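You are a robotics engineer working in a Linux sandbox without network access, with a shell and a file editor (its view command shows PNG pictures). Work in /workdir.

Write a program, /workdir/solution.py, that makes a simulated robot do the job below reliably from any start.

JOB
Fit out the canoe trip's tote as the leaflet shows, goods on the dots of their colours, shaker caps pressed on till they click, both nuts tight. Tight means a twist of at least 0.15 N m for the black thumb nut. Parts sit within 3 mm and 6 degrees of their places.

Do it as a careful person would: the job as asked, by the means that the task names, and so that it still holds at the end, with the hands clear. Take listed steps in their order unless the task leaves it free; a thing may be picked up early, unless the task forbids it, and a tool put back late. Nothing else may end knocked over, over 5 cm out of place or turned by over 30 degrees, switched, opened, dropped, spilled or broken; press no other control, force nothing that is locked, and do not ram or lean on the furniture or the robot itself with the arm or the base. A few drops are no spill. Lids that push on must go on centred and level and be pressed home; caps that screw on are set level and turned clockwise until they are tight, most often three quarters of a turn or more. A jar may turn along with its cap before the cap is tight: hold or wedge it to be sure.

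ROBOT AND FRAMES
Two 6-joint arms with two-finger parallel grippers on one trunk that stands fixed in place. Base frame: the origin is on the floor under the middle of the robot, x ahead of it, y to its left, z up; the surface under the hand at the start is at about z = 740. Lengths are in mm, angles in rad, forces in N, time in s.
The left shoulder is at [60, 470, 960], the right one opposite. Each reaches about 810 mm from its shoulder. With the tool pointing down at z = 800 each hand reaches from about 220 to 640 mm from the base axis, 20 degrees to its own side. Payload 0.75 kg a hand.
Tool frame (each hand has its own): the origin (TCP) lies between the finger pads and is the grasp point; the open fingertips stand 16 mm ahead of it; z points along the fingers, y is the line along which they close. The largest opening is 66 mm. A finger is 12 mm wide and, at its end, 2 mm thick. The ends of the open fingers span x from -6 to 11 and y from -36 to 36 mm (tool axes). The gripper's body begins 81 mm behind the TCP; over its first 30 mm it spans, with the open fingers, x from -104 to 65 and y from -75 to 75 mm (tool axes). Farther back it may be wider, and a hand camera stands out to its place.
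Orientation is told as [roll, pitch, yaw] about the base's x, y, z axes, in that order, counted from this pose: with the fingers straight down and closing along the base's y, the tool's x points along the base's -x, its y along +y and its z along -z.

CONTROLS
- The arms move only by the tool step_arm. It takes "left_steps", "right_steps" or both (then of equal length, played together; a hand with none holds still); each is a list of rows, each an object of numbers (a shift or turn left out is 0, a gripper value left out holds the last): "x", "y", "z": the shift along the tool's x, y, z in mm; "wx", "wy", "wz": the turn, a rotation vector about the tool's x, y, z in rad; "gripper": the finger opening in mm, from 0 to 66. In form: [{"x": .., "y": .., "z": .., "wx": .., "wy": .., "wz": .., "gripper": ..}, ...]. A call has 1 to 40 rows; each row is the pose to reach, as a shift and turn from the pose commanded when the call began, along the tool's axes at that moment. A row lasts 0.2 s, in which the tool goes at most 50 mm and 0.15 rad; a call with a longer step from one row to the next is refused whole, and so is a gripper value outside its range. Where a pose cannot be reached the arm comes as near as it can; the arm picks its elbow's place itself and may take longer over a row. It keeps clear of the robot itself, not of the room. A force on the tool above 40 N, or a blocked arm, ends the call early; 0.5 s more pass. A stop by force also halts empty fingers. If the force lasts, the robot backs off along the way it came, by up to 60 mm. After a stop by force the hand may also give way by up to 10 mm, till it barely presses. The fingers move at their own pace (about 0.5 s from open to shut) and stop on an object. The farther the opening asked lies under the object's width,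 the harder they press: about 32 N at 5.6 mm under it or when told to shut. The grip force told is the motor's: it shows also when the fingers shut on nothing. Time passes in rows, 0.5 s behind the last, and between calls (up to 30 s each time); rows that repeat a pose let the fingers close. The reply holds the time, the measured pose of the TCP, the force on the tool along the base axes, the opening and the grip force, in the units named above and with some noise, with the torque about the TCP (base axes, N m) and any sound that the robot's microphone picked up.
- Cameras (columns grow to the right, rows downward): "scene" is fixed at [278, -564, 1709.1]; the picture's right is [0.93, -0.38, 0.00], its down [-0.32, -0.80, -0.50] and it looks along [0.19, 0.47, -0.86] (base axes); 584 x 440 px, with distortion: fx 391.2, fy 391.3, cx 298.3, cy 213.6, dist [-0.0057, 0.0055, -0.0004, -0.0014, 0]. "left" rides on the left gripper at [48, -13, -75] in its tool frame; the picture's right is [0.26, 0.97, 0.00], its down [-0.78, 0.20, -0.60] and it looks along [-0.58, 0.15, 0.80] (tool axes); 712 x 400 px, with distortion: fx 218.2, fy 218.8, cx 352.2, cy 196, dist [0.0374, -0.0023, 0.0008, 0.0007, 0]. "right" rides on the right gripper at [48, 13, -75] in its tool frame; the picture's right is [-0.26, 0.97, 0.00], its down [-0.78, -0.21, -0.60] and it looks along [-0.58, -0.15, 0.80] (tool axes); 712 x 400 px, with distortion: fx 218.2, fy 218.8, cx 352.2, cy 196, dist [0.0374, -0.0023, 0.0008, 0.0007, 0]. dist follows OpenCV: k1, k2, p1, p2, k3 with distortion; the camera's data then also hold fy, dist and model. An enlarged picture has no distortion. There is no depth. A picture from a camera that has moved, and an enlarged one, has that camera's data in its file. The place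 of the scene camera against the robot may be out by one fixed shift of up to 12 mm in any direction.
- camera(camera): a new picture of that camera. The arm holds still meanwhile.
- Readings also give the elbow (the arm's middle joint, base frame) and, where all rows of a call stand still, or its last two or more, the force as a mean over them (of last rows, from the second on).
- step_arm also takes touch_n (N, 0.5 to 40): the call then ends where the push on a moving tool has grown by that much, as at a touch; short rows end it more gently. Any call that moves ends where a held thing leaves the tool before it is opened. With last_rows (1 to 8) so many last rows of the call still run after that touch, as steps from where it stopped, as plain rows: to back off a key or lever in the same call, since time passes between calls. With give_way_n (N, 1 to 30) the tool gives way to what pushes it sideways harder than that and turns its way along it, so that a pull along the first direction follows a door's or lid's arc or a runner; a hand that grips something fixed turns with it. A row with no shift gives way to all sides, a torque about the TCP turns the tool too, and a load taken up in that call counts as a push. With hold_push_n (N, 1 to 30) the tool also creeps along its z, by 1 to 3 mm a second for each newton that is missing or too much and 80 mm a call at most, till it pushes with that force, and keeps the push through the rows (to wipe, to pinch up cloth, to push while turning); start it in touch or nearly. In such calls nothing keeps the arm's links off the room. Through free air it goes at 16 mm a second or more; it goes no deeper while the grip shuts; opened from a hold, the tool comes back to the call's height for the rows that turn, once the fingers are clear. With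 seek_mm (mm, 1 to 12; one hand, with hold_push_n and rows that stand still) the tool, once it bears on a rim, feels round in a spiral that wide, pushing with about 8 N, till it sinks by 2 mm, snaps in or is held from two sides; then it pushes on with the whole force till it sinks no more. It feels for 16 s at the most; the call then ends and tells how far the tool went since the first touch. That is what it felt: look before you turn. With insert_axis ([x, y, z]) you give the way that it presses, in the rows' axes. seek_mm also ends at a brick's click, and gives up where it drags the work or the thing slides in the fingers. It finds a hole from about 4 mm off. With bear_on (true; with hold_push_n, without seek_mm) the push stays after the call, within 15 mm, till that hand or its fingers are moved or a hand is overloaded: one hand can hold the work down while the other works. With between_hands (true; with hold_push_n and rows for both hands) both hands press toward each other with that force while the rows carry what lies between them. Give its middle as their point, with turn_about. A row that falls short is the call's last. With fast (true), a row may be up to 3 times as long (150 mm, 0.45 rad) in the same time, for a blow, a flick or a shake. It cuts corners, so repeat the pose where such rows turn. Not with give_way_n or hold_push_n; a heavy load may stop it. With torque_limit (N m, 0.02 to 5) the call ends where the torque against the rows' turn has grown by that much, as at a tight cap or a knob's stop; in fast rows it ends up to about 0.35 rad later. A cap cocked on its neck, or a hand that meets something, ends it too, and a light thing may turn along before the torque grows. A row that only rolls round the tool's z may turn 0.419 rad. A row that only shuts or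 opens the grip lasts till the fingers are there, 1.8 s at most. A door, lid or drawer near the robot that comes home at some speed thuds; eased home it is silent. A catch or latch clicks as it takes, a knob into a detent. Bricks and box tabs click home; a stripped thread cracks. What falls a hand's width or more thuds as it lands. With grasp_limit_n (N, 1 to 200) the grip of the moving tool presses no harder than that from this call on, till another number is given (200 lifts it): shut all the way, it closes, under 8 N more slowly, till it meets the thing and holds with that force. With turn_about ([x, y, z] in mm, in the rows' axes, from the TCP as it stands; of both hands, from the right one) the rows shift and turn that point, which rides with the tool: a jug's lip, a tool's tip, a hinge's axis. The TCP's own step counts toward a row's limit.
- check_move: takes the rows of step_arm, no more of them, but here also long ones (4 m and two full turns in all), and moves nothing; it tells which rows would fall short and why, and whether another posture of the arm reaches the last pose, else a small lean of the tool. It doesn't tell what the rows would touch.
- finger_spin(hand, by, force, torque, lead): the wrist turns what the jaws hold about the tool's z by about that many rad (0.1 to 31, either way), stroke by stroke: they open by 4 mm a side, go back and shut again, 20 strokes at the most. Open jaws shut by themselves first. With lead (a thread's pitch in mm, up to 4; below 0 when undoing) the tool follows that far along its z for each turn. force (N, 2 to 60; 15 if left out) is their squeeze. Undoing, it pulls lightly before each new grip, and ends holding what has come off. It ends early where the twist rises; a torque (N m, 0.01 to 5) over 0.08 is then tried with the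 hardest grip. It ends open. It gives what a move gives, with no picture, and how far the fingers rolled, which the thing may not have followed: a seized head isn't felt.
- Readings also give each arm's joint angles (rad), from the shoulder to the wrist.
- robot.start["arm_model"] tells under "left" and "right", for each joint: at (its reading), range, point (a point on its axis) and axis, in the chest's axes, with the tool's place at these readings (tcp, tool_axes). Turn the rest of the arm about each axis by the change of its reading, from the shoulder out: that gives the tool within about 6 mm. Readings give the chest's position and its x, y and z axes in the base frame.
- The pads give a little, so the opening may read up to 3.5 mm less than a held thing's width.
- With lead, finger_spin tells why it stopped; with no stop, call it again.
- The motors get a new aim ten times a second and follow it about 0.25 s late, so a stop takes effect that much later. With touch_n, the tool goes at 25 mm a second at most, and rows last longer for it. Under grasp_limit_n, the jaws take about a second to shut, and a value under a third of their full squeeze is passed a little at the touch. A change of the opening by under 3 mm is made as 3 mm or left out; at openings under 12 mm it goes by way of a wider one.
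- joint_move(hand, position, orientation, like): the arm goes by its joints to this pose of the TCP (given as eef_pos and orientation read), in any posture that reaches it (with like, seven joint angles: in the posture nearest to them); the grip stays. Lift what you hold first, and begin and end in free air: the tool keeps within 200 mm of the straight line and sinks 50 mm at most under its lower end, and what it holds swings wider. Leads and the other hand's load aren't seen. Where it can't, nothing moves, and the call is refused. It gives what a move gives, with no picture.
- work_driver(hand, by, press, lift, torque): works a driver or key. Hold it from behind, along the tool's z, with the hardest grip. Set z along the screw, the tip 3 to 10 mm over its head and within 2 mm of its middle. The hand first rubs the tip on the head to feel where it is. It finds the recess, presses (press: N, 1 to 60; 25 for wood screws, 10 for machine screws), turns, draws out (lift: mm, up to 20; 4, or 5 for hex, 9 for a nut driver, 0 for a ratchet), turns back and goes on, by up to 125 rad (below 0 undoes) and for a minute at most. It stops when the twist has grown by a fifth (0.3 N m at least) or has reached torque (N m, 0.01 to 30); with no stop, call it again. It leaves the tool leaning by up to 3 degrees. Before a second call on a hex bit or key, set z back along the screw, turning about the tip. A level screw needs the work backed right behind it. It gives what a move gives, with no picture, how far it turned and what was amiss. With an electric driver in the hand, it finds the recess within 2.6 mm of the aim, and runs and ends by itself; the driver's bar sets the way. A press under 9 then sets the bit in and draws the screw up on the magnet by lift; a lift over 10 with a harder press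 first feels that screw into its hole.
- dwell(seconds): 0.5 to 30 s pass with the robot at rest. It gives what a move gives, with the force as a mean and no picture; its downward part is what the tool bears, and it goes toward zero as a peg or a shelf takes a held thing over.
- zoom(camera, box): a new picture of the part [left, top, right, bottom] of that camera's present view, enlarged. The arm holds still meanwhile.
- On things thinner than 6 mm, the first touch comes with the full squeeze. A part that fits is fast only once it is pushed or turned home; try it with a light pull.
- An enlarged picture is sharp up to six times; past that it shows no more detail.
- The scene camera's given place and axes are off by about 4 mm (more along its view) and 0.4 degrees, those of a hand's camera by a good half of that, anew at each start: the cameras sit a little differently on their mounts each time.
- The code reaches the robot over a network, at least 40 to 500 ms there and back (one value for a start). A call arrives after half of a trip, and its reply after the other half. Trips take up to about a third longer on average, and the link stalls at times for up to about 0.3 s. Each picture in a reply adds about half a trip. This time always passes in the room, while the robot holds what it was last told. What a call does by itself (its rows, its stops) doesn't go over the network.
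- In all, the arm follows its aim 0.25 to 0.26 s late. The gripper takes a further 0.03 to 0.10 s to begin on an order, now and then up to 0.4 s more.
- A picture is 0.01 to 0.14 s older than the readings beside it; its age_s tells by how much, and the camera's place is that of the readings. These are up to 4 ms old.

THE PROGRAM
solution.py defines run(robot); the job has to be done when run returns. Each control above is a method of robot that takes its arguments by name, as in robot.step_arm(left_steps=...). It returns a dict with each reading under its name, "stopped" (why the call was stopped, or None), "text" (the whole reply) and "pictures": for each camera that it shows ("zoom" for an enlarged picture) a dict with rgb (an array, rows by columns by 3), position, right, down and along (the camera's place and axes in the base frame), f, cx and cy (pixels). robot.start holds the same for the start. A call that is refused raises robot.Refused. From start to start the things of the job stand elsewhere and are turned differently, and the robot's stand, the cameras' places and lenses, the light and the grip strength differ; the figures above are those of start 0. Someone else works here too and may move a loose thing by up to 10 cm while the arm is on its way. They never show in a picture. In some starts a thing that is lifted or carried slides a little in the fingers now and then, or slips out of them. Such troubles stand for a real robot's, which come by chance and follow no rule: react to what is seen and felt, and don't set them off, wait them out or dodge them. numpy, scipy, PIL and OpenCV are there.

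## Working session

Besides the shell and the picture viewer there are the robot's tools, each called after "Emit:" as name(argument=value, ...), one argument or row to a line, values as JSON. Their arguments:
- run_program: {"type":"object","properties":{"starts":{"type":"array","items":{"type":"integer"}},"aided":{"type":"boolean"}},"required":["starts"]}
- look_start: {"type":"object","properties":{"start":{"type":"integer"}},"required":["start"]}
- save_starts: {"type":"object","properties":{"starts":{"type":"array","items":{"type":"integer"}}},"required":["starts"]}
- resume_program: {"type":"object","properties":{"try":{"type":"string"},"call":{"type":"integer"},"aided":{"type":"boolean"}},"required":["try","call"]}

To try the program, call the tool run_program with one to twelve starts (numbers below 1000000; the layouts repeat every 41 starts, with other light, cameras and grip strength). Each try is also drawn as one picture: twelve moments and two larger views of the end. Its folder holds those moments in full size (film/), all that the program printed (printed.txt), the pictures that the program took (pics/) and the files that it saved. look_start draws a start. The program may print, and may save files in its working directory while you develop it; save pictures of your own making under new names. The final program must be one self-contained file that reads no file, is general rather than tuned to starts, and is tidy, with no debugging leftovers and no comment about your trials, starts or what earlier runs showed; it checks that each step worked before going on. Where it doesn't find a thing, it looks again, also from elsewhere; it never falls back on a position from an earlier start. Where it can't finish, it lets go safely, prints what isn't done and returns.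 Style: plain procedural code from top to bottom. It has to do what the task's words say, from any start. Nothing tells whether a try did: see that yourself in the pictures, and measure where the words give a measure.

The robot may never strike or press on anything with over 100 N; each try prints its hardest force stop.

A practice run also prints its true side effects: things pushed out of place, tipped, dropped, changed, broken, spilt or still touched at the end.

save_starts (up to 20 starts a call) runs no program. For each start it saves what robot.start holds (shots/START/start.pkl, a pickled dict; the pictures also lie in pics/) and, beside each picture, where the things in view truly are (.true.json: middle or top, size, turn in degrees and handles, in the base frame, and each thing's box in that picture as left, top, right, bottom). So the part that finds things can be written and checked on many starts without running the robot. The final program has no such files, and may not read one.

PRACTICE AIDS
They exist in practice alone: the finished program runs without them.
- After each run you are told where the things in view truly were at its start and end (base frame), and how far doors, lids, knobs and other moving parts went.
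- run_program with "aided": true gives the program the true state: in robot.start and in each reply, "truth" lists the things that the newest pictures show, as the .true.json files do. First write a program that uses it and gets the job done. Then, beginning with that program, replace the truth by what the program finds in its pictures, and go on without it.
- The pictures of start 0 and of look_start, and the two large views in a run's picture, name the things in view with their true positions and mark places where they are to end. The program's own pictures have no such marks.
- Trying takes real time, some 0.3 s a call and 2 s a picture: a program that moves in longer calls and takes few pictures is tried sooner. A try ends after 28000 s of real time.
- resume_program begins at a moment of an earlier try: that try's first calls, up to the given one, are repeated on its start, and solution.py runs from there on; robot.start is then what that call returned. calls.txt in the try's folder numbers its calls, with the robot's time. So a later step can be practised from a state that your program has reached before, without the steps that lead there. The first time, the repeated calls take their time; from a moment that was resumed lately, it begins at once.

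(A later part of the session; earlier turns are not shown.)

```bash
cd /workdir/dev; diff src_1227j/09_handle.py src/09_handle.py; ls /workdir/runs | tail -15
```

```text
34,39c34,46
<     """Fit a thing by itself on the base on which it stands; returns the share of its edges that were found."""
<     entry = loose(thing, (2, 2, 0.3), (0.2, 0.2, 0))
<     share = overall(fit(views, [thing], [entry]))
<     dbg('    rider', thing['name'], share, thing['pose'][:3, 3] - entry['first'][:3, 3])  #DBG
<     if share < 0.4:
<         thing["pose"] = entry["first"]
---
>     """Fit a thing by itself on the base on which it stands; returns the share of its edges that were found.
> 
>     Where it doesn't show at its place, it is looked for a little to each side.
>     """
>     first, tries = thing["pose"], []
>     for shift in [0 * UP] + [5 * heading(turn) for turn in np.radians(range(0, 360, 60))]:
>         thing["pose"] = shifted(first, shift)
>         tries.append((overall(fit(views, [thing], [loose(thing, (2, 2, 0.3), (0.2, 0.2, 0))])), thing["pose"]))
>         if tries[0][0] >= 0.4:
>             break
>     share, best = max([tries[0]] + [entry for entry in tries if entry[0] > 0.52], key=lambda entry: entry[0])
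>     dbg('    rider', thing['name'], share, best[:3, 3] - first[:3, 3], len(tries))  #DBG
>     thing["pose"] = best if share >= 0.4 else first
072_start334
072_start335
073_start336
073_start337
073_start338
073_start339
073_start340
073_start341
073_start342
073_start343
073_start344
073_start345
073_start346
073_start347
dry
```

```bash
cd /workdir/dev; for s in 336 338 340 344; do echo == $s; grep -n "rider\|snap" /workdir/runs/073_start$s/dbg.txt | cut -c1-200 | tail -25; done | head -120
```

```text
== 336
337:[601 1197s]     rider salt shaker 0.24 [1.27, -1.27, 0.03] 7
341:[610 1213s]     rider salt shaker 0.26 [3.37, -1.31, 0.15] 7
345:[617 1224s]     rider salt shaker 0.26 [1.5, -1.26, 0.08] 7
349:[624 1236s]     rider salt shaker 0.29 [1.73, -0.7, 0.14] 7
352:[633 1254s] TROUBLE the cap doesn't snap onto the salt shaker ['carry_out', 'put_cap']
366:[694 1360s]     rider salt shaker 0.31 [1.42, -0.7, 0.05] 7
370:[701 1372s]     rider salt shaker 0.24 [3.99, -0.61, -0.04] 7
374:[709 1386s]     rider salt shaker 0.18 [-4.3, 0.04, -0.08] 7
378:[716 1397s]     rider salt shaker 0.26 [4.05, -0.55, 0.05] 7
381:[725 1415s] TROUBLE the cap doesn't snap onto the salt shaker ['carry_out', 'put_cap']
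402:[832 1592s]     rider salt shaker 0.29 [-0.46, 0.12, -0.01] 7
406:[841 1609s]     rider salt shaker 0.24 [1.67, 0.29, 0.07] 7
410:[849 1622s]     rider salt shaker 0.25 [2.36, -0.3, 0.01] 7
414:[859 1641s]     rider salt shaker 0.25 [-0.43, 0.43, -0.06] 7
417:[868 1660s] TROUBLE the cap doesn't snap onto the salt shaker ['carry_out', 'put_cap']
431:[928 1762s]     rider salt shaker 0.3 [1.82, -0.45, 0.12] 7
435:[937 1778s]     rider salt shaker 0.23 [2.06, -0.19, -0.01] 7
439:[943 1788s]     rider salt shaker 0.24 [-3.03, -0.14, -0.07] 7
443:[950 1799s]     rider salt shaker 0.25 [3.0, 1.2, 0.0] 7
446:[958 1815s] TROUBLE the cap doesn't snap onto the salt shaker ['carry_out', 'put_cap']
460:[1018 1919s]     rider salt shaker 0.29 [0.16, -0.02, -0.01] 7
464:[1029 1939s]     rider salt shaker 0.27 [1.31, 0.15, 0.2] 7
468:[1039 1958s]     rider salt shaker 0.24 [2.7, 0.14, 0.06] 7
472:[1053 1985s]     rider salt shaker 0.24 [2.01, 0.39, 0.01] 7
475:[1061 2001s] TROUBLE the cap doesn't snap onto the salt shaker ['carry_out', 'put_cap']
== 338
371:[706 1365s]     rider cinnamon shaker 0.57 [5.38, 1.21, 0.0] 7
375:[723 1398s]     rider cinnamon shaker 0.64 [2.19, 5.79, 0.0] 7
390:[786 1506s]     rider cinnamon shaker 0.0 [0.0, 0.0, 0.0] 7
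394:[798 1528s]     rider cinnamon shaker 0.0 [0.0, 0.0, 0.0] 7
398:[804 1536s]     rider cinnamon shaker 0.57 [-2.62, -3.86, -0.0] 7
402:[815 1556s]     rider cinnamon shaker 0.55 [4.03, 0.48, -0.01] 7
405:[823 1571s] TROUBLE the cap doesn't snap onto the cinnamon shaker ['carry_out', 'put_cap']
419:[884 1670s]     rider cinnamon shaker 0.61 [-0.75, 0.71, -0.0] 1
423:[895 1690s]     rider cinnamon shaker 0.62 [2.26, 6.52, -0.0] 7
442:[963 1808s]     rider cap 0.65 [-0.68, -1.03, -0.28] 1
446:[971 1823s]     rider cinnamon shaker 0.33 [-0.53, -3.26, 0.04] 7
450:[980 1838s]     rider cinnamon shaker 0.64 [1.14, -8.41, 0.06] 7
454:[986 1847s]     rider cinnamon shaker 0.32 [-0.99, 0.57, 0.03] 7
458:[992 1856s]     rider cinnamon shaker 0.31 [0.12, -0.72, -0.0] 7
461:[998 1867s] TROUBLE the cap doesn't snap onto the cinnamon shaker ['carry_out', 'put_cap']
475:[1061 1972s]     rider cinnamon shaker 0.43 [-2.38, -0.58, 0.0] 1
479:[1069 1985s]     rider cinnamon shaker 0.38 [0.04, -0.33, 0.0] 7
483:[1074 1992s]     rider cinnamon shaker 0.44 [3.38, -0.13, 0.0] 1
487:[1083 2008s]     rider cinnamon shaker 0.57 [-0.51, -3.39, 0.02] 1
490:[1090 2021s] TROUBLE the cap doesn't snap onto the cinnamon shaker ['carry_out', 'put_cap']
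504:[1153 2125s]     rider cinnamon shaker 0.28 [0.23, -2.13, 0.02] 7
508:[1161 2138s]     rider cinnamon shaker 0.25 [0.35, 0.14, -0.0] 7
512:[1168 2149s]     rider cinnamon shaker 0.25 [0.69, 0.95, -0.04] 7
516:[1177 2165s]     rider cinnamon shaker 0.3 [1.28, -0.44, 0.02] 7
519:[1184 2178s] TROUBLE the cap doesn't snap onto the cinnamon shaker ['carry_out', 'put_cap']
== 340
471:[990 1957s] TROUBLE the cap doesn't snap onto the salt shaker ['carry_out', 'put_cap']
485:[1051 2057s]     rider salt shaker 0.23 [3.0, 1.89, -0.04] 7
489:[1059 2070s]     rider salt shaker 0.21 [2.8, 1.66, -0.06] 7
493:[1065 2079s]     rider salt shaker 0.22 [3.28, 0.63, 0.06] 7
497:[1073 2093s]     rider salt shaker 0.22 [3.02, 0.65, -0.03] 7
500:[1080 2106s] TROUBLE the cap doesn't snap onto the salt shaker ['carry_out', 'put_cap']
514:[1140 2205s]     rider salt shaker 0.62 [2.4, 2.56, -0.01] 1
518:[1146 2214s]     rider salt shaker 0.46 [2.6, 0.85, -0.01] 1
522:[1152 2223s]     rider salt shaker 0.48 [1.79, 0.68, -0.01] 1
526:[1170 2258s]     rider salt shaker 0.57 [2.01, 2.12, -0.01] 1
542:[1244 2391s]     rider salt shaker 0.66 [6.61, -3.69, 0.13] 7
546:[1250 2403s]   !! left ['heard: snap']
551:[1260 2420s]     rider salt shaker 0.76 [-0.46, 0.44, 0.04] 1
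559:[1270 2448s]     rider chili shaker 0.73 [0.12, -0.65, 0.09] 1
563:[1275 2456s]   !! right ['heard: snap']
570:[1289 2481s]     rider chili shaker 0.73 [-0.09, -0.31, 0.22] 1
574:[1290 2481s]     rider chili shaker 0.75 [0.1, -0.13, 0.16] 1
577:[1291 2481s]     rider match tin 0.75 [0.01, -0.08, 0.11] 1
580:[1294 2492s]     rider soap flask 0.8 [-0.13, 0.09, 0.49] 1
583:[1296 2496s]     rider cinnamon shaker 0.75 [0.24, -0.1, 0.08] 1
586:[1298 2499s]     rider syrup flask 0.77 [0.46, 0.41, 0.62] 1
589:[1299 2499s]     rider pepper shaker 0.7 [-0.01, -0.02, 0.13] 1
592:[1300 2499s]     rider oil flask 0.83 [0.3, 0.01, 0.0] 1
595:[1301 2499s]     rider salt shaker 0.78 [-0.39, 0.68, -0.05] 1
627:[1356 2619s]     rider nut 0.71 [0.01, 0.24, -0.44] 1
== 344
244:[440 962s]     rider cinnamon shaker 0.65 [0.16, 0.52, -0.15] 1
251:[459 995s]     rider cinnamon shaker 0.67 [-0.12, -0.13, 0.46] 1
262:[481 1045s]     rider salt shaker 0.75 [-0.12, 0.3, 0.44] 1
280:[520 1137s]     rider chili shaker 0.7 [-0.15, 0.31, 0.08] 1
288:[529 1161s]     rider pepper shaker 0.56 [-0.14, -0.2, 0.18] 1
292:[541 1187s]   !! right ['heard: snap']
299:[553 1208s]     rider pepper shaker 0.77 [0.2, 0.08, 0.02] 1
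307:[562 1234s]     rider cinnamon shaker 0.71 [2.39, -3.35, -0.0] 7
311:[570 1248s]     rider cinnamon shaker 0.69 [2.73, 5.53, 0.0] 7
315:[579 1266s]     rider cinnamon shaker 0.67 [0.93, -1.16, 0.0] 1
325:[598 1304s]     rider cinnamon shaker 0.0 [0.0, 0.0, 0.0] 7
341:[661 1423s]     rider cinnamon shaker 0.79 [-2.26, 2.72, -0.09] 1
345:[670 1440s]     rider cinnamon shaker 0.71 [-0.1, -0.26, 0.14] 1
349:[678 1455s]     rider cinnamon shaker 0.71 [0.09, -0.2, 0.06] 1
353:[688 1474s]     rider cinnamon shaker 0.7 [-0.08, -0.13, 0.11] 1
356:[696 1491s] TROUBLE the cap doesn't snap onto the cinnamon shaker ['carry_out', 'put_cap']
372:[759 1612s]     rider cinnamon shaker 0.73 [0.01, -0.03, -0.11] 1
376:[768 1629s]     rider cinnamon shaker 0.73 [0.14, -0.04, -0.11] 1
380:[774 1639s]     rider cinnamon shaker 0.71 [0.14, -0.08, -0.09] 1
385:[781 1651s]     rider cinnamon shaker 0.7 [0.14, -0.09, -0.03] 1
393:[796 1684s] TROUBLE the cap doesn't snap onto the cinnamon shaker ['carry_out', 'put_cap']
410:[850 1776s]     rider cap 0.26 [-3.87, -2.95, 0.12] 7
420:[905 1869s]     rider cap 0.38 [-0.02, -0.47, 0.24] 7
430:[958 1958s]     rider cap 0.36 [-3.29, -3.03, 0.24] 7
440:[1011 2048s]     rider cap 0.33 [-3.41, -2.91, 0.23] 7
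```

```bash
cd /workdir/dev; sed -n 300,385p /workdir/runs/073_start336/dbg.txt | cut -c1-210
```

```text
[498 1005s]     rider cinnamon shaker 0.7 [-0.76, -0.34, 0.07] 1
[498 1005s]   on dot cinnamon shaker 0.87
[498 1005s] KEEP k15
[498 1005s] plan cap right 0.97 24.0 False [318.18, 129.81, 825.65]
[500 1012s]     fit cap 0.61 160 moved [-0.08, -1.36, 0.45, 0.04, 0.01, -0.0]
[503 1018s]     settle right 2 0.99 [0.04]
[504 1020s]   gripped cap 46.5 [-0.48, -1.43, -0.16, 0.11, -0.04, 0.5]
[508 1031s]     held cap [0.9, 130.0] 0.79 slid [-0.27, -0.04, 0.74, 0.02, -0.02, 0.01] base [-0.51, -0.01, 0.32, -0.22, -0.19, -0.0]
[508 1031s]     rider salt shaker 0.65 [6.49, 0.32, 0.0] 7
[514 1044s]     settle right 5 0.5 [-1.03]
[515 1046s]     lower -1 [-0.47, -0.65, 6.43, -0.23, 0.61, -0.06] [-1.3, -4.2, 4.4]
[517 1047s]     held cap [0.91, 121.0] 0.79 slid [0.07, 0.0, -0.11, 0.04, -0.74, 0.02] base [-0.54, -0.35, 0.65, -0.28, -0.03, 0.03]
[517 1047s]     rider salt shaker 0.72 [5.15, 0.42, -0.0] 7
[523 1060s]     settle right 5 0.68 [0.16]
[524 1062s]     lower -1 [-0.26, -0.24, 6.27, 0.03, 0.3, -0.08] [-3.2, -6.9, 3.5]
[526 1063s]     held cap [0.92, 120.0] 0.8 slid [-0.04, 0.01, 0.09, 0.03, -0.23, 0.01] base [0.52, 0.22, 0.11, -0.22, 0.02, -0.03]
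[526 1063s]     rider salt shaker 0.66 [4.24, 1.26, -0.0] 7
[530 1072s]     settle right 3 0.68 [1.22]
[531 1074s]     lower -1 [-1.28, -1.99, 6.85, -0.16, 0.69, -0.01] [0.1, 0.2, 5.3]
[533 1076s]     held cap [0.92, 123.0] 0.79 slid [0.04, -0.01, -0.07, 0.02, -0.04, 0.01] base [-0.25, -0.13, -0.0, -0.25, 0.0, 0.05]
[533 1076s]     rider salt shaker 0.52 [3.32, 0.6, -0.0] 7
[538 1086s]     settle right 4 0.41 [0.48]
[539 1088s]     lower -1 [-0.89, -0.6, 7.12, -0.07, 0.74, -0.01] [-1.8, -3.3, 4.6]
[540 1090s] TROUBLE the cap doesn't snap onto the salt shaker ['carry_out', 'put_cap']
[540 1090s] KEEP trouble539
[541 1090s]     held cap [0.92, 144.0] 0.0 slid [-0.01, 0.05, -0.01, 0.01, -0.54, 0.01] base [-0.01, 0.05, -0.01, 0.01, -0.54, 0.01]
[544 1104s]     held cap [0.91, 136.0] 0.0 slid [0.86, 0.63, -1.68, -0.08, 0.43, -0.01] base [0.86, 0.63, -1.68, -0.08, 0.43, -0.01]
[545 1106s]     settle right 1 1.28 [1.12]
[546 1108s]     lower -3 [0.48, 0.03, 1.2, 0.01, 0.05, -0.1] [-0.7, 0.2, 15.6]
[592 1169s]     search bar 0.0 [0.699999988079071]
[592 1169s]     search cap 0.0 [0.7799999713897705, 0.7599999904632568]
[592 1169s]     search nut 0.0 [0.7099999785423279, 0.6899999976158142]
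[592 1169s] plan cap right 1.36 30.0 False [337.01, 132.81, 824.84]
[594 1181s]     fit cap 0.64 235 moved [0.58, 1.4, -0.24, 0.1, 0.06, 0.0]
[596 1184s]     settle right 1 0.98 [-0.24]
[597 1186s]   gripped cap 46.5 [0.75, -0.91, 0.22, 0.29, -0.12, 0.49]
[601 1197s]     held cap [0.92, 156.0] 0.63 slid [0.03, -0.04, 0.08, -0.08, -0.31, 0.04] base [-0.14, 0.33, -0.43, 0.2, -0.01, 0.09]
[601 1197s]     rider salt shaker 0.24 [1.27, -1.27, 0.03] 7
[607 1210s]     settle right 5 0.59 [0.71]
[608 1211s]     lower -1 [1.85, 1.26, 6.86, 0.34, -0.52, -0.29] [0.6, 1.9, 7.3]
[610 1213s]     held cap [0.91, 155.0] 0.62 slid [-0.19, -0.03, 0.32, 0.02, 2.55, -0.02] base [-0.22, 0.05, -0.07, 0.27, 0.03, 0.07]
[610 1213s]     rider salt shaker 0.26 [3.37, -1.31, 0.15] 7
[614 1221s]     settle right 3 0.31 [0.69]
[615 1223s]     lower -1 [1.53, 1.31, 6.89, 0.27, -0.67, 0.09] [0.0, 1.3, 5.0]
[617 1224s]     held cap [0.94, 148.0] 0.62 slid [-0.09, -0.04, 0.17, 0.02, 1.19, -0.01] base [0.15, 0.13, -0.25, 0.34, 0.01, 0.04]
[617 1224s]     rider salt shaker 0.26 [1.5, -1.26, 0.08] 7
[621 1233s]     settle right 3 0.61 [1.03]
[622 1234s]     lower -1 [1.55, 2.24, 6.88, 0.37, -0.94, 0.39] [-0.8, -1.3, 4.7]
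[624 1236s]     held cap [0.94, 148.0] 0.61 slid [0.24, 0.02, -0.45, 0.05, 0.35, -0.03] base [0.14, -0.28, -0.19, 0.32, -0.03, 0.02]
[624 1236s]     rider salt shaker 0.29 [1.73, -0.7, 0.14] 7
[631 1251s]     settle right 6 0.11 [0.22]
[632 1253s]     lower -1 [2.13, 1.24, 7.09, 0.36, -0.81, -0.01] [-0.2, -0.7, 6.5]
[633 1254s] TROUBLE the cap doesn't snap onto the salt shaker ['carry_out', 'put_cap']
[633 1254s] KEEP trouble632
[634 1254s]     held cap [0.79, 220.0] 0.0 slid [-0.02, 0.09, -0.09, -0.0, 1.15, 0.0] base [-0.02, 0.09, -0.09, -0.0, 1.15, 0.0]
[637 1265s]     held cap [0.75, 220.0] 0.0 slid [0.06, -0.02, 0.04, 0.04, 0.06, -0.03] base [0.06, -0.02, 0.04, 0.04, 0.06, -0.03]
[638 1267s]     settle right 1 0.83 [-0.06]
[639 1269s]     lower -3 [1.28, -0.54, -0.07, -0.01, -0.53, -0.18] [-5.4, -1.1, 14.9]
[685 1332s]     search bar 0.0 [0.7099999785423279]
[685 1332s]     search cap 0.0 [0.7799999713897705, 0.7599999904632568]
[685 1332s]     search nut 0.0 [0.7099999785423279, 0.6800000071525574]
[685 1332s] plan cap right 1.29 30.0 False [336.99, 132.56, 826.16]
[687 1343s]     fit cap 0.64 235 moved [1.36, 1.2, 0.06, 0.08, -0.02, -0.0]
[690 1348s]     settle right 2 0.78 [-0.19]
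[691 1351s]   gripped cap 45.9 [-0.68, -1.39, 0.85, -0.35, 0.11, 0.21]
[694 1360s]     held cap [0.92, 133.0] 0.65 slid [-0.48, -0.07, 0.12, -0.01, -0.55, 0.0] base [0.15, -0.35, -0.27, 0.26, -0.07, 0.04]
[694 1360s]     rider salt shaker 0.31 [1.42, -0.7, 0.05] 7
[698 1368s]     settle right 3 0.49 [0.99]
[699 1370s]     lower -1 [1.67, 0.77, 7.0, 0.0, -0.68, 0.23] [-0.8, -1.6, 6.2]
[701 1372s]     held cap [0.92, 159.0] 0.6 slid [-0.01, 0.03, -0.07, -0.03, 0.86, 0.02] base [0.03, 0.08, -0.3, 0.23, -0.09, 0.01]
[701 1372s]     rider salt shaker 0.24 [3.99, -0.61, -0.04] 7
[706 1382s]     settle right 4 0.57 [-0.05]
[707 1384s]     lower -1 [2.2, 1.62, 7.53, 0.24, -0.94, -0.17] [0.7, 1.4, 7.0]
[709 1386s]     held cap [0.92, 157.0] 0.62 slid [0.03, 0.02, -0.03, 0.02, 0.05, -0.01] base [-0.55, -0.14, -0.25, 0.3, 0.07, 0.08]
[709 1386s]     rider salt shaker 0.18 [-4.3, 0.04, -0.08] 7
[713 1394s]     settle right 3 0.64 [-0.94]
[714 1396s]     lower -1 [2.72, 2.18, 7.26, 0.1, -1.06, 0.43] [-0.4, 2.1, 8.5]
[716 1397s]     held cap [0.93, 157.0] 0.61 slid [0.07, 0.0, -0.12, 0.0, 1.12, -0.0] base [0.18, 0.26, -0.16, 0.24, -0.01, -0.04]
[716 1397s]     rider salt shaker 0.26 [4.05, -0.55, 0.05] 7
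[723 1412s]     settle right 6 0.22 [0.83]
[724 1414s]     lower -1 [2.17, 1.11, 6.95, 0.09, -0.82, 0.34] [-0.3, 0.7, 8.6]
[725 1415s] TROUBLE the cap doesn't snap onto the salt shaker ['carry_out', 'put_cap']
[725 1415s] KEEP trouble724
[726 1415s]     held cap [0.81, 220.0] 0.0 slid [-0.1, 0.04, 0.01, 0.01, 0.89, -0.01] base [-0.1, 0.04, 0.01, 0.01, 0.89, -0.01]
[728 1424s]     held cap [0.78, 220.0] 0.0 slid [0.02, -0.03, 0.1, 0.06, 0.07, -0.04] base [0.02, -0.03, 0.1, 0.06, 0.07, -0.04]
[729 1426s]     settle right 1 0.92 [1.66]
```

```bash
cd /workdir/dev; cat src/11_steps.py | sed -n 1,260p
```

```text
# ---------------------------------------------------------------- the steps of the leaflet

STROKE = 2.3
TIGHT = 0.21


def slot_in(thing, seat, half, mouths):
    """Lower a divider or the bar into its guides, which begin at the heights mouths, while the other hand watches."""
    tote, (*_, width, top, high) = named("tote")[0], HOLDS[thing["kind"]]
    hand, seat = fetch(thing, tote, seat)
    P, ends = tote["pose"] @ seat, [(-half, 0, 0), (half, 0, 0)]
    turns = (0.3, -0.3, 0.0) if thing["kind"] == "long divider" else (0.0,)
    turn = next((turn for turn in turns
                 if joints_for(hand, over(hand, P @ pose(axes=rot_z(turn)), high), -0.05) is not None), 0.0)
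    travel(hand, posture(hand, over(hand, P @ pose(axes=rot_z(turn)), high)))
    marks = apply(P, [(x, 0, z) for x in np.linspace(-half - 10, half + 10, 5) for z in (mouths[-1] + 3, high + top)])
    watch(OTHER[hand], marks, P[:3, 1])

    def look():
        check_held([snap(hand, np.vstack([around(tote["pose"] @ seat, 70, 60), around(tote["pose"], 70, 60),
                                          corners_of(thing)])),
                    snap(OTHER[hand], marks, 25)], hand, tote)
        dbg('    at', off_by(thing, tote["pose"] @ seat, ends))  #DBG
        return tote["pose"] @ seat

    def slides_home():
        """Go on down in steps, levelling the thing anew after each look, and pressing it where it sticks.

        The pictures tell its height to a few millimetres only, so more is allowed after each push against the seat.
        """
        allowed = 2.3
        for _ in range(8):
            aside, height = off_by(thing, look(), ends)
            if not allowed < height < mouths[-1] - 2.5:
                return height <= allowed and aside < 5
            allowed = min(allowed + 0.8 * (height < 7), 4.7)
            goal = height - 13 if height > 19 else -3
            if lower(hand, tote["pose"] @ seat, goal, 2.0) > max(goal + 5, 2):
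                press(hand, apply(tool(hand), (0, 0, 10)), [10])
        return False

    if turn:
        glide(hand, over(hand, look(), high))
    for _ in range(5):
        glide(hand, over(hand, look(), high))
        if all(enter(hand, tote["pose"] @ seat, mouth, ends) for mouth in mouths) and slides_home():
            let_go(hand, width + 8, 40)
            thing.update(on=tote, pose=tote["pose"] @ seat)
            return
        lift(hand, high - off_by(thing, tote["pose"] @ seat)[1])
    raise Trouble(f"the {thing['name']} doesn't go in")


def put_long_divider():
    slot_in(named("long divider")[0], flat(0, 0, z=FLOOR), 133.8, [WALL - FLOOR])


def put_short_divider(number):
    """The short dividers go in from the right to the left."""
    x = (number - 1) * PITCH * np.sign(named("tote")[0]["pose"][1, 0])
    waiting = [thing for thing in named("short divider") if thing["on"] is not named("tote")[0]]
    divider = max(waiting, key=lambda thing: (can_take(thing), not thing["on"]))
    slot_in(divider, flat(x, 0, math.pi / 2, FLOOR), 67.9, [60.0, WALL - FLOOR])


def dot_of(good):
    return pose(DOTS[list(GOODS).index(good["name"])])


def sits_on_dot(hand, good, within):
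    """Look at a thing in the tote, from elsewhere if it doesn't show well; returns whether it stands on its dot."""
    tote = named("tote")[0]
    open_wide(hand)
    for attempt in range(2):
        if attempt or np.linalg.norm(tool(hand)[:3, 3] - good["pose"][:3, 3]) > 220:
            watch(hand, around(good["pose"], 25, 90) + 50 * UP, UP, 220.0 - 30 * attempt)
        views = [snap(hand, around(good["pose"], 60, 110))]
        fit_standing(views, tote)
        if fit_rider(views, good) >= 0.4:
            dbg('  on dot', good['name'], off_by(good, tote['pose'] @ dot_of(good))[0])  #DBG
            return off_by(good, tote["pose"] @ dot_of(good))[0] < within
    good["on"] = None
    raise Trouble(f"the {good['name']} doesn't show in the tote")


def put_good(name):
    """Stand one of the goods on its dot, and set it right as long as the picture shows it off."""
    tote, good = named("tote")[0], named(name)[0]
    for within in (1.6, 1.8, 2.0, 2.1):
        hand, seat = fetch(good, tote, dot_of(good))
        travel(hand, posture(hand, over(hand, tote["pose"] @ seat, 72)))
        check_held([snap(hand, np.vstack([around(tote["pose"] @ seat, 60, 60), corners_of(good)]))], hand, tote)
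        P = tote["pose"] @ seat
        glide(hand, over(hand, P, 68))
        glide(hand, over(hand, P, 15), 10.0)
        stand(hand, P, 1.1)
        leave(hand, P, tote)
        if sits_on_dot(hand, good, within):
            return
    raise Trouble(f"the {name} doesn't stay on its dot")


def put_cap(name):
    """Set the nearest cap on a shaker and press it till it snaps."""
    tote, shaker = named("tote")[0], named(name)[0]
    if shaker["kind"] == "capped shaker":
        return put_good(name)
    cap = min(named("cap"), key=lambda cap: np.linalg.norm(cap["pose"][:2, 3] - (250, 0)))
    hand, seat = fetch(cap, shaker, pose((0, 0, 76)))
    travel(hand, posture(hand, over(hand, shaker["pose"] @ seat, 35)))
    for _ in range(4):
        views = [snap(hand, np.vstack([around(shaker["pose"] @ seat, 60, 10), corners_of(cap)]))]
        check_held(views, hand, tote)
        fit_rider(views, shaker)
        P = shaker["pose"] @ seat
        glide(hand, over(hand, P, 23))
        hover(hand, P, 10, [(0, 0, 0)], 0.6)
        if lower(hand, P, -1, 3.0) < 5 and press(hand, cap["pose"][:3, 3], (14, 18, 22, 26, 30)):
            break
        glide(hand, over(hand, P, 35))
    else:
        raise Trouble(f"the cap doesn't snap onto the {name}")
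    forget(cap)
    shaker.update({"kind": "capped shaker", "in hand": cap["in hand"] @ pose(-75 * UP), "home": (shaker["pose"], tote)})
    ARMS[hand]["held"] = shaker
    P = pose(apply(tote["pose"], dot_of(shaker)[:3, 3]), P[:3, :3])
    stand(hand, P, 1.1)
    leave(hand, P, tote)
    if not sits_on_dot(hand, shaker, 1.8):
        put_good(name)


def check_goods():
    """Before the bar shuts them in, look at all goods once more and set right any that has left its dot."""
    for good in sorted((named(name)[0] for name in GOODS), key=lambda good: good["pose"][1, 3]):
        hand = nearest_hand(good["pose"])
        park(OTHER[hand])
        if not good["on"] or not sits_on_dot(hand, good, 2.1):
            put_good(good["name"])


def put_bar():
    slot_in(named("bar")[0], flat(0, 0, z=POST), STUD_X, [STUD - POST])


def twist(hand):
    """The torque with which the hand turns clockwise, friction included."""
    return -ARMS[hand]["torque"] @ tool(hand)[:3, 2]


def tighten(hand, idle):
    """Turn on in small steps, till the pads bite on the nut's facets or slip off them; returns the highest twist."""
    twists = [0.0]
    while len(twists) < 15 and twists[-1] < 0.28 and SIDE[hand] * ARMS[hand]["aim"][5] > -2.85:
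        roll(hand, 0.05, 0.03)
        twists.append(twist(hand) - idle)
        if max(twists) > max(TIGHT, twists[-1] + 0.05):
            break
    dbg('    twists', np.array(twists[1:]), idle)  #DBG
    return max(twists)


def stroke(hand):
    """How far the wrist may still turn clockwise in this stroke."""
    return STROKE + SIDE[hand] * ARMS[hand]["aim"][5]


def turn_nut(hand, idles):
    """Turn the nut in the fingers through a stroke with the wrist alone; returns whether it got tight."""
    while stroke(hand) > 0.1:
        went = roll(hand, min(stroke(hand), 1.7), 0.15, torque_limit=0.1)
        dbg('    turned', stroke(hand), went, twist(hand), apply(tool(hand), (0, 0, 10)) - STATE['P'][:3, 3], ARMS[hand]['width'])  #DBG
        if ARMS[hand]["width"] < 22:
            return False
        if went and twist(hand) < np.median(idles) + 0.08:
            idles.append(twist(hand))
        else:
            highest = tighten(hand, np.median(idles))
            if highest > 0.13:
                return highest > TIGHT
    return False


def stud_seat(side):
    """The seat of the nut on the left (1) or right (-1) stud."""
    return flat(side * STUD_X * np.sign(named("tote")[0]["pose"][1, 0]), 0, z=POST + 16)


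def start_nut(side):
    """Set a nut on a stud and give it a first turn, so that the thread holds it."""
    tote = named("tote")[0]
    nut = max((nut for nut in named("nut") if "side" not in nut), key=lambda nut: side * nut["pose"][1, 3])
    hand, seat = fetch(nut, tote, stud_seat(side))
    seat = seat @ pose(axes=rot_z(STROKE - SIDE[hand] * posture(hand, over(hand, tote["pose"] @ seat, 30))[5]))
    for _ in range(4):
        T = over(hand, tote["pose"] @ seat, 30)
        aside = joints_for(hand, T @ pose((-28, 0, 0)))
        travel(hand, posture(hand, T) if aside is None else aside)
        check_held([snap(hand, np.vstack([around(tote["pose"] @ seat, 45, 10), corners_of(nut)]))], hand, tote)
        P = tote["pose"] @ seat
        glide(hand, over(hand, P, 25))
        hover(hand, P, 11, [(0, 0, 0)], 0.5)
        lower(hand, P, 2.5, 3.0)
        roll(hand, stroke(hand), 0.15)
        shows = fit_held([snap(hand, np.vstack([around(P, 45, 10), corners_of(nut)]))], hand, tote) >= 0.4
        aside, height = off_by(nut, tote["pose"] @ seat)
        dbg('  started', aside, height)  #DBG
        if shows and aside < 1.8 and height < 7.5:
            let_go(hand, 40, 30)
            nut.update(on=tote, side=side, pose=tote["pose"] @ seat @ pose(height * UP))
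            return
        roll(hand, stroke(hand) - 2 * STROKE, 0.3)
        lift(hand, 20)
    raise Trouble("the nut doesn't start on its stud")


def nut_height(hand, nut, seat):
    """Look at a nut on its stud; returns how high it stands over its seat."""
    tote = named("tote")[0]
    open_wide(hand)
    views = [snap(hand, around(tote["pose"] @ seat, 45, 22))]
    fit_standing(views, tote)
    nut["pose"] = tote["pose"] @ seat @ pose(off_by(nut, tote["pose"] @ seat)[1] * UP)
    share = overall(fit(views, [nut], [loose(nut, (0.5, 0.5, 2.5))]))
    dbg('  nut height', share, apply(inverse(tote["pose"] @ seat), nut["pose"][:3, 3]))  #DBG
    if share < 0.35:
        raise Trouble("the nut doesn't show on its stud")
    return off_by(nut, tote["pose"] @ seat)[1]


def tighten_nut(side):
    """Run a nut down stroke by stroke; the fingers stay over the bar, and go up while the wrist turns back."""
    tote, seat = named("tote")[0], stud_seat(side)
    nut = next(nut for nut in named("nut") if nut.get("side") == side)
    hand = nearest_hand(nut["pose"])
    travel(hand, posture(hand, pose(apply(tote["pose"] @ seat, 50 * UP), pointing_down(outward(hand, nut["pose"])))))
    idles, tight = [0.07], 0
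    for _ in range(14):
        roll(hand, stroke(hand) - STROKE - 2.75, 0.4)
        height = nut_height(hand, nut, seat)
        place = apply(tote["pose"] @ seat, (22.5 + 0.7 * height) * UP)
        STATE['P'] = tote["pose"] @ seat  #DBG
        settle(hand, pose(place, pointing_down(yaw_of(tool(hand)) + math.pi)), [(0, 0, 10)], 1.0)
        close_on(hand, 27.3)
        tight = tight + 1 if turn_nut(hand, idles) else 0
        let_go(hand, OPEN, 25)
        if tight >= 2 and nut_height(hand, nut, seat) < 2.5:
            return
    raise Trouble("the nut doesn't get tight")


# ---------------------------------------------------------------- the job

def steps():
    """The steps in the leaflet's order, as (what it is for, function, arguments)."""
    inner_first = sorted(GOODS, key=lambda name: (-GOODS[name][2], abs(GOODS[name][1])))
    return ([("the tote's place", arrange, ()), ("the long divider", put_long_divider, ())]
            + [(f"short divider {number + 1}", put_short_divider, (number,)) for number in range(3)]
            + [(f"the {name}", put_good, (name,)) for name in inner_first]
            + [(f"the {name}'s cap", put_cap, (name,)) for name in inner_first[4:]]
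```

```bash
cd /workdir/dev; sed -n 260,400p src/11_steps.py; cat src/09_handle.py
```

```text
            + [(f"the {name}'s cap", put_cap, (name,)) for name in inner_first[4:]]
            + [("the check of the goods", check_goods, ()), ("the bar", put_bar, ())]
            + [(f"{doing} the {name} nut", step, (SIDE[name],))
               for doing, step in (("starting", start_nut), ("tightening", tighten_nut)) for name in HANDS[::-1]])


def carry_out(step, arguments):
    """Do a step; after a mishap, look where everything is, stand up what has fallen over, and do it again.

    What doesn't show may lie under a fallen thing, so it is looked for again once that has been taken up.
    """
    for attempt in range(7):
        try:
            if attempt or MISSING:
                free_hands()
                find_again()
                set_right()
            if MISSING and not any(thing.get("askew") for thing in loose_things()):
                raise Trouble("not to be found: " + ", ".join(thing["name"] for thing in MISSING))
            return step(*arguments)
        except (Trouble, STATE["robot"].Refused) as trouble:
            print(f"Mishap: {trouble}.")
            dbg('TROUBLE', trouble, [f.name for f in traceback.extract_tb(trouble.__traceback__)]); keep(f'trouble{STATE["calls"] - 1}')  #DBG
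    raise Trouble("a step keeps failing")


def run(robot):
    wake(robot)
    to_do = steps()
    try:
        find_tote_and_calibrate()
        find_all()
        while to_do:
            keep(f'k{len(steps()) - len(to_do)}')  #DBG
            carry_out(*to_do[0][1:])
            to_do.pop(0)
    except Exception as trouble:
        dbg(traceback.format_exc()[-900:])  #DBG
        print(f"Stopped: {trouble}. Not done: " + ", ".join(name for name, *_ in to_do) + ".")
    try:
        free_hands()
    except Exception as trouble:
        dbg(traceback.format_exc()[-900:])  #DBG
        print(f"The hands aren't drawn back: {trouble}.")
# ---------------------------------------------------------------- looking, taking and leaving

SLIDES = ([pose(axes=rot_y(turn)) for turn in np.radians(range(-28, 29, 4))]
          + [pose((x, 0, z), rot_y(turn))
             for x in (-5, 0, 5) for z in (-4, 0, 4, 8) for turn in (-0.1, 0, 0.1) if x or z])


def corners_of(thing):
    return apply(thing["pose"], np.vstack(SHAPES[thing["kind"]]["corners"]))


def around(P, half, height):
    return apply(P, [(a * half, b * half, z) for a in (-1, 1) for b in (-1, 1) for z in (0, height)])


def level(thing):
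    put(thing, flat(*thing["pose"][:2, 3], yaw_of(thing["pose"])))


def fit_standing(views, thing, doubt=2.5):
    """Fit a thing that stands on the table, with all that is on it; raises Trouble if it isn't there."""
    level(thing)
    group = [thing] + riders_of(thing)
    turn = 0.0 if thing["kind"] in ROUND else 0.3 * doubt
    entry = loose(thing, (doubt, doubt, 0.3 if thing["kind"] == "bar" else 0.8), (0.15, 0.15, turn))
    shares = fit(views, group, [entry])
    dbg('    fit', thing['name'], overall(shares), sum(n for _, n in shares), 'moved', six(inverse(entry['first']) @ thing['pose']))  #DBG
    if overall(shares) < 0.42:
        put(thing, entry["first"])
        raise Trouble(f"the {thing['name']} isn't where it was")


def fit_rider(views, thing):
    """Fit a thing by itself on the base on which it stands; returns the share of its edges that were found.

    Where it doesn't show at its place, it is looked for a little to each side.
    """
    first, tries = thing["pose"], []
    for shift in [0 * UP] + [5 * heading(turn) for turn in np.radians(range(0, 360, 60))]:
        thing["pose"] = shifted(first, shift)
        tries.append((overall(fit(views, [thing], [loose(thing, (2, 2, 0.3), (0.2, 0.2, 0))])), thing["pose"]))
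        if tries[0][0] >= 0.4:
            break
    share, best = max([tries[0]] + [entry for entry in tries if entry[0] > 0.52], key=lambda entry: entry[0])
    dbg('    rider', thing['name'], share, best[:3, 3] - first[:3, 3], len(tries))  #DBG
    thing["pose"] = best if share >= 0.4 else first
    return share


def fit_held(views, hand, base=None):
    """Fit the thing in the hand, which may have slid in the fingers, and the one that it is going to.

    Returns the share of the held thing's edges that were found.
    """
    held, T = ARMS[hand]["held"], tool(hand)
    pinch, group = T @ pose((0, 0, 10)), [] if base is None else [base] + riders_of(base)
    first = held["pose"]

    def in_fingers():
        return loose(held, (1.5, 0.3, 1.5), (0.3, 1.5, 0.3), pinch)

    def fit_all():
        free = [in_fingers()] + [loose(view, 1.5, 0.3, T) for view in views if view["hand"] != hand]
        if base is not None:
            level(base)
            free.append(loose(base, (2, 2, 0.8), (0.15, 0.15, 0.6), pose((*T[:2, 3], TABLE))))
        shares = fit(views, [held] + group, free)
        dbg('    held', held['name'], np.array(shares[0]), overall(shares[1:]), 'slid', six(inverse(pinch) @ held['pose'] @ inverse(first) @ pinch), 'base', six(inverse(free[-1]['about']) @ free[-1]['item']['pose'] @ inverse(free[-1]['first']) @ free[-1]['about']))  #DBG
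        if base is not None and overall(shares[1:]) < 0.4:
            put(base, free[-1]["first"])
            raise Trouble(f"the {base['name']} isn't where it was")
        return overall(shares[:1])

    def best_of(poses):
        tries = []
        for held["pose"] in poses:
            tries.append((overall(fit(views, [held], [in_fingers()])), held["pose"]))
        return max(tries, key=lambda entry: entry[0])

    share = fit_all()
    if share < 0.6 or len(views) > 1 and share < 0.75:
        tries = [(share + 0.1, held["pose"])]
        room = HOLDS[held["kind"]][3] - apply(inverse(first), pinch[:3, 3])[2]
        sunk = best_of([first @ pose(-depth * UP) for depth in np.arange(0, max(room, 0) + 5, 3.0)])[1]
        for start in (first, sunk):
            tries.append(best_of([pinch @ slide @ inverse(pinch) @ start for slide in SLIDES]))
        held["pose"] = max(tries, key=lambda entry: entry[0])[1]
        share = fit_all()
    held["in hand"] = inverse(T) @ held["pose"]
    return share


def check_held(views, hand, base):
    if fit_held(views, hand, base) < 0.4:
        raise Trouble(f"the {ARMS[hand]['held']['name']} doesn't show in the fingers")


def watch(hand, points, toward, distance=280.0):
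    """Move a free hand to where its camera sees as many of the points as it can, looking roughly along toward."""
    rng, middle, stands = np.random.default_rng(4), points.mean(0), []
    solids, blinds = obstacles(hand), solids_of(THINGS + other_arm(hand), -0.6)
    for _ in range(500):
        yaw, pitch = rng.uniform(-math.pi, math.pi), rng.uniform(0.5, 1.3)
        sight = math.cos(pitch) * heading(yaw) - math.sin(pitch) * UP
        eye = middle - sight * distance * rng.uniform(0.8, 1.5)
        T = lookout(hand, middle, eye, yaw + rng.normal() * 0.6)
        q = joints_for(hand, T, 0.1)
        if q is not None and T[2, 3] > TABLE + 190 and T[2, 2] < -0.45:
            view = wide_view(hand, T)
            seen = (in_frame(view, project(view, points), 20) & ~hidden(points, eye, blinds)
                    & ~hidden(points, eye, solids_of(fingers(T, OPEN), 2.0)))
            stands.append((3 * seen.mean() + abs(sight @ toward) - np.linalg.norm(eye - middle) / distance, q))
    open_wide(hand)
    stands = [q for _, q in sorted(stands, key=lambda stand: -stand[0]) if clearance(hand, q, solids) >= FAR]
    for q in stands[:6]:
        legs = route(hand, ARMS[hand]["aim"], q)
        if legs:
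            return follow(hand, legs)
    raise Trouble(f"the {hand} hand finds no place to look from")


def open_wide(hand):
    if ARMS[hand]["width"] < OPEN - 3:
        set_fingers(hand, OPEN)


def look_before_grasp(thing, hand):
    views = [snap(hand, corners_of(thing), 15)]
    if thing.get("askew"):
        first, tries = thing["pose"], []
        for wide in (3.5, 6.0, 10.0):
            thing["pose"] = first
            shares = [overall(fit_askew(views, thing, doubt)) for doubt in (wide, 1.0)]
            tries.append((shares[-1] - 0.015 * wide, thing["pose"]))
        share, thing["pose"] = max(tries, key=lambda entry: entry[0])
        shows = share > 0.36
        dbg('    askew fit', np.array([s for s, _ in tries]), six(inverse(first) @ thing['pose']))  #DBG
    else:
        fit_standing(views, thing.get("on") or thing)
        shows = not thing.get("on") or fit_rider(views, thing) >= 0.25 or thing["kind"] not in ROUND
    if not shows:
        thing["on"] = None
        raise Trouble(f"the {thing['name']} isn't where it was")


def grasp(thing, hand, grip, opening, rise, width):
    """Look at the thing and grip it where it is that wide, from right above or, if it is askew, along the fingers."""
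    arm, way = ARMS[hand], -(thing["pose"] @ grip)[:3, 2] if thing.get("askew") else UP
    travel(hand, posture(hand, shifted(thing["pose"] @ grip, rise * way)))
    open_wide(hand)
    look_before_grasp(thing, hand)
    P, T = thing["pose"], thing["pose"] @ grip
    if opening < OPEN - 3:
        set_fingers(hand, opening)
    if thing.get("askew"):
        glide(hand, shifted(T, 0.7 * rise * way))
    glide(hand, shifted(T, 12 * way))
    settle(hand, T, [(0, 0, 10)], 0.6 if thing["kind"] == "nut" else 1.0, way)
    close_on(hand, width)
    dbg('  gripped', thing['name'], arm['width'], six(inverse(T) @ tool(hand)))  #DBG
    if abs(arm["width"] + 1.2 - width) > 3.0:
        set_fingers(hand, opening)
        glide(hand, shifted(T, rise * way))
        raise Trouble(f"the {thing['name']} isn't in the fingers")
    seat = inverse(tool(hand)) @ P
    thing["in hand"] = shifted(seat, (0, -(seat @ grip @ (0, 0, 10, 1))[1], 0))
    arm["held"], ARMS[OTHER[hand]]["held"] = thing, None


def take(thing, plan):
    """Grip the thing as planned, and lift it."""
    hand, place = plan["hand"], source_of(thing)
    thing["pose"] = plan["from"]["pose"]
    grasp(thing, hand, plan["grip"], place["opening"], place["rise"], HOLDS[thing["kind"]][2])
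    thing.update(home=(thing["pose"], thing.get("on")), on=None)
    lift(hand, place["rise"])


def lift(hand, rise):
    """Take the fingers straight up; at the end of the arm's reach the hand leans for it."""
    path = [raised(hand, ARMS[hand]["q"], height) for height in np.linspace(0, rise, 2 + int(rise / 10))[1:]]
    path = [q for q in path if q is not None]
    if path and not sweep(hand, path, 15.0):
        raise Trouble(f"the {hand} hand was stopped on its way up")


def let_go(hand, opening, rise):
    """Open the fingers and lift them straight off the thing."""
    ARMS[hand]["held"] = None
    set_fingers(hand, min(OPEN, opening))
    lift(hand, rise)


def over(hand, P, height):
    """The tool pose that holds the thing in the hand that high over the pose P."""
    return shifted(P @ inverse(ARMS[hand]["held"]["in hand"]), height * UP)


def hover(hand, P, height, marks, within):
    """Bring the held thing that high over P, with its marks right to within that much sideways."""
    settle(hand, over(hand, P, height), apply(ARMS[hand]["held"]["in hand"], marks), within)


def lower(hand, P, height, pace=6.0):
    """Push the held thing down to that height over P; returns how far over P it got."""
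    if not glide(hand, over(hand, P, height), pace, pressing=True):
        raise Trouble(f"the {hand} hand was stopped on its way down")
    dbg('    lower', height, six(inverse(P) @ ARMS[hand]['held']['pose']), ARMS[hand]['force'])  #DBG
    return ARMS[hand]["held"]["pose"][2, 3] - P[2, 3]


def off_by(thing, P, marks=((0, 0, 0),)):
    """How far the thing's marks lie from their places, sideways and in height."""
    miss = apply(thing["pose"], marks) - apply(P, marks)
    return np.linalg.norm(miss[:, :2], axis=1).max(), np.abs(miss[:, 2]).max()


def stand(hand, P, within):
    """Stand the held thing down at P; it is lifted and set down again while it lands too far off."""
    for attempt in range(5):
        hover(hand, P, 3, [(0, 0, 0)], 0.7 * within)
        if lower(hand, P, -2.5, 4.0) > 4 and lower(hand, P, -6, 4.0) > 4:
            raise Trouble(f"the {ARMS[hand]['held']['name']} doesn't go down")
        if off_by(ARMS[hand]["held"], P)[0] < within * (1 + 0.15 * attempt):
            return


def enter(hand, P, mouth, ends):
    """Feed the held thing into guides that begin at the height mouth; returns whether it went in."""
    for _ in range(5):
        hover(hand, P, mouth + 3, ends, 0.6)
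        if lower(hand, P, mouth - 7, 2.0) < mouth - 4.5:
            return True
    return False


def leave(hand, P, base):
    """Let go of the held thing, which stands at about P."""
    thing = ARMS[hand]["held"]
    thing.update(on=base, pose=pose((*thing["pose"][:2, 3], P[2, 3]), P[:3, :3]))
    place = source_of(thing)
    let_go(hand, place["opening"], place["rise"])


def set_down(hand, P, base):
    """Stand the held thing at P, on the table or on a base."""
    thing = ARMS[hand]["held"]
    travel(hand, posture(hand, over(hand, P, site(thing, P, base)["rise"])))
    fit_held([snap(hand, corners_of(thing), 15)], hand)
    if "divider" in thing["kind"]:
        enter(hand, P, 14, [(-50, 0, 0), (50, 0, 0)])
    else:
        hover(hand, P, 6, [(0, 0, 0)], 1.5)
    lower(hand, P, -3, 3.0)
    leave(hand, P, base)


def hand_over(giver, places):
    """Pass the held thing to the other hand."""
    thing = ARMS[giver]["held"]
    grip, opening, offer = exchange_plan(giver, places)
    dbg('hand over', giver, thing['name'], six(inverse(thing['in hand'])), six(grip), offer)  #DBG
    travel(giver, offer)
    check_held([snap(giver, corners_of(thing), 15)], giver, None)
    thing["askew"] = True
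    grasp(thing, OTHER[giver], grip, opening, APPROACH, HOLDS[thing["kind"]][2])
    set_fingers(giver, min(OPEN, ARMS[giver]["width"] + 14))
    glide(giver, aimed(giver) @ pose((0, 0, -APPROACH)), 10.0)
    park(giver)


def bring_round(hand, places):
    """Pass the held thing from hand to hand till the grip suits one of the places; returns hand, pose and base."""
    thing = ARMS[hand]["held"]
    for passes in range(4):
        if passes:
            hand_over(hand, places)
            hand = OTHER[hand]
        check_held([snap(hand, corners_of(thing), 15)], hand, None)
        for place in places:
            found = stances(place, hand, inverse(thing["in hand"]))
            if found:
                thing["askew"] = False
                return hand, min(found, key=lambda stance: stance["cost"])["pose"], place["base"]
    raise Trouble(f"no grip on the {thing['name']} suits its place")


def put_back(hand):
    """Stand the held thing where it was taken, or else on the nearest free spot that a hand reaches."""
    thing = ARMS[hand]["held"]
    places = [thing["home"]] if "home" in thing and has_room(thing, thing["home"][0]) else []
    if "divider" not in thing["kind"]:
        spots = sorted(free_spots(thing), key=lambda P: np.linalg.norm(P[:3, 3] - thing["pose"][:3, 3]))
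        places += [(P, None) for P in spots[::2]]
    set_down(*bring_round(hand, [site(thing, P, base) for P, base in places]))


def lay_down(hand):
    """Lower the held thing, as it is, till it or the hand is about to touch, and let go of it."""
    solids, path = obstacles(hand), [ARMS[hand]["aim"]]
    for depth in range(3, 450, 3):
        q = joints_for(hand, shifted(aimed(hand), -depth * UP), -0.07)
        if q is None or room_for(moving_parts(hand, q), solids) < 1:
            break
        path.append(q)
    sweep(hand, path, 10.0)
    let_go(hand, ARMS[hand]["width"] + 12, 40)


def free_hands():
    """Put back what a hand still holds, and take both hands up and away."""
    for hand in HANDS:
        if ARMS[hand]["held"] is not None and ARMS[hand]["held"]["kind"] in HOLDS and ARMS[hand]["width"] > 2:
            try:
                put_back(hand)
            except Trouble as trouble:
                print(f"Mishap: {trouble}.")
                dbg('TROUBLE', trouble, [f.name for f in traceback.extract_tb(trouble.__traceback__)])  #DBG
            break
    for hand, arm in ARMS.items():
        if arm["held"] is not None and arm["held"]["kind"] in HOLDS:
            arm["held"]["askew"] = True
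            if arm["width"] > 2:
                lay_down(hand)
        arm["held"] = None
        if arm["width"] < OPEN - 3:
            set_fingers(hand, min(OPEN, arm["width"] + 10))
        higher = raised(hand, arm["q"], 60.0)
        if higher is not None and tool(hand)[2, 3] < TABLE + 230:
            sweep(hand, [higher], 15.0)
        open_wide(hand)
    try:
        park("left")
    except Trouble as trouble:
        print(f"Mishap: {trouble}.")
    for hand in HANDS[::-1]:
        park(hand)
```

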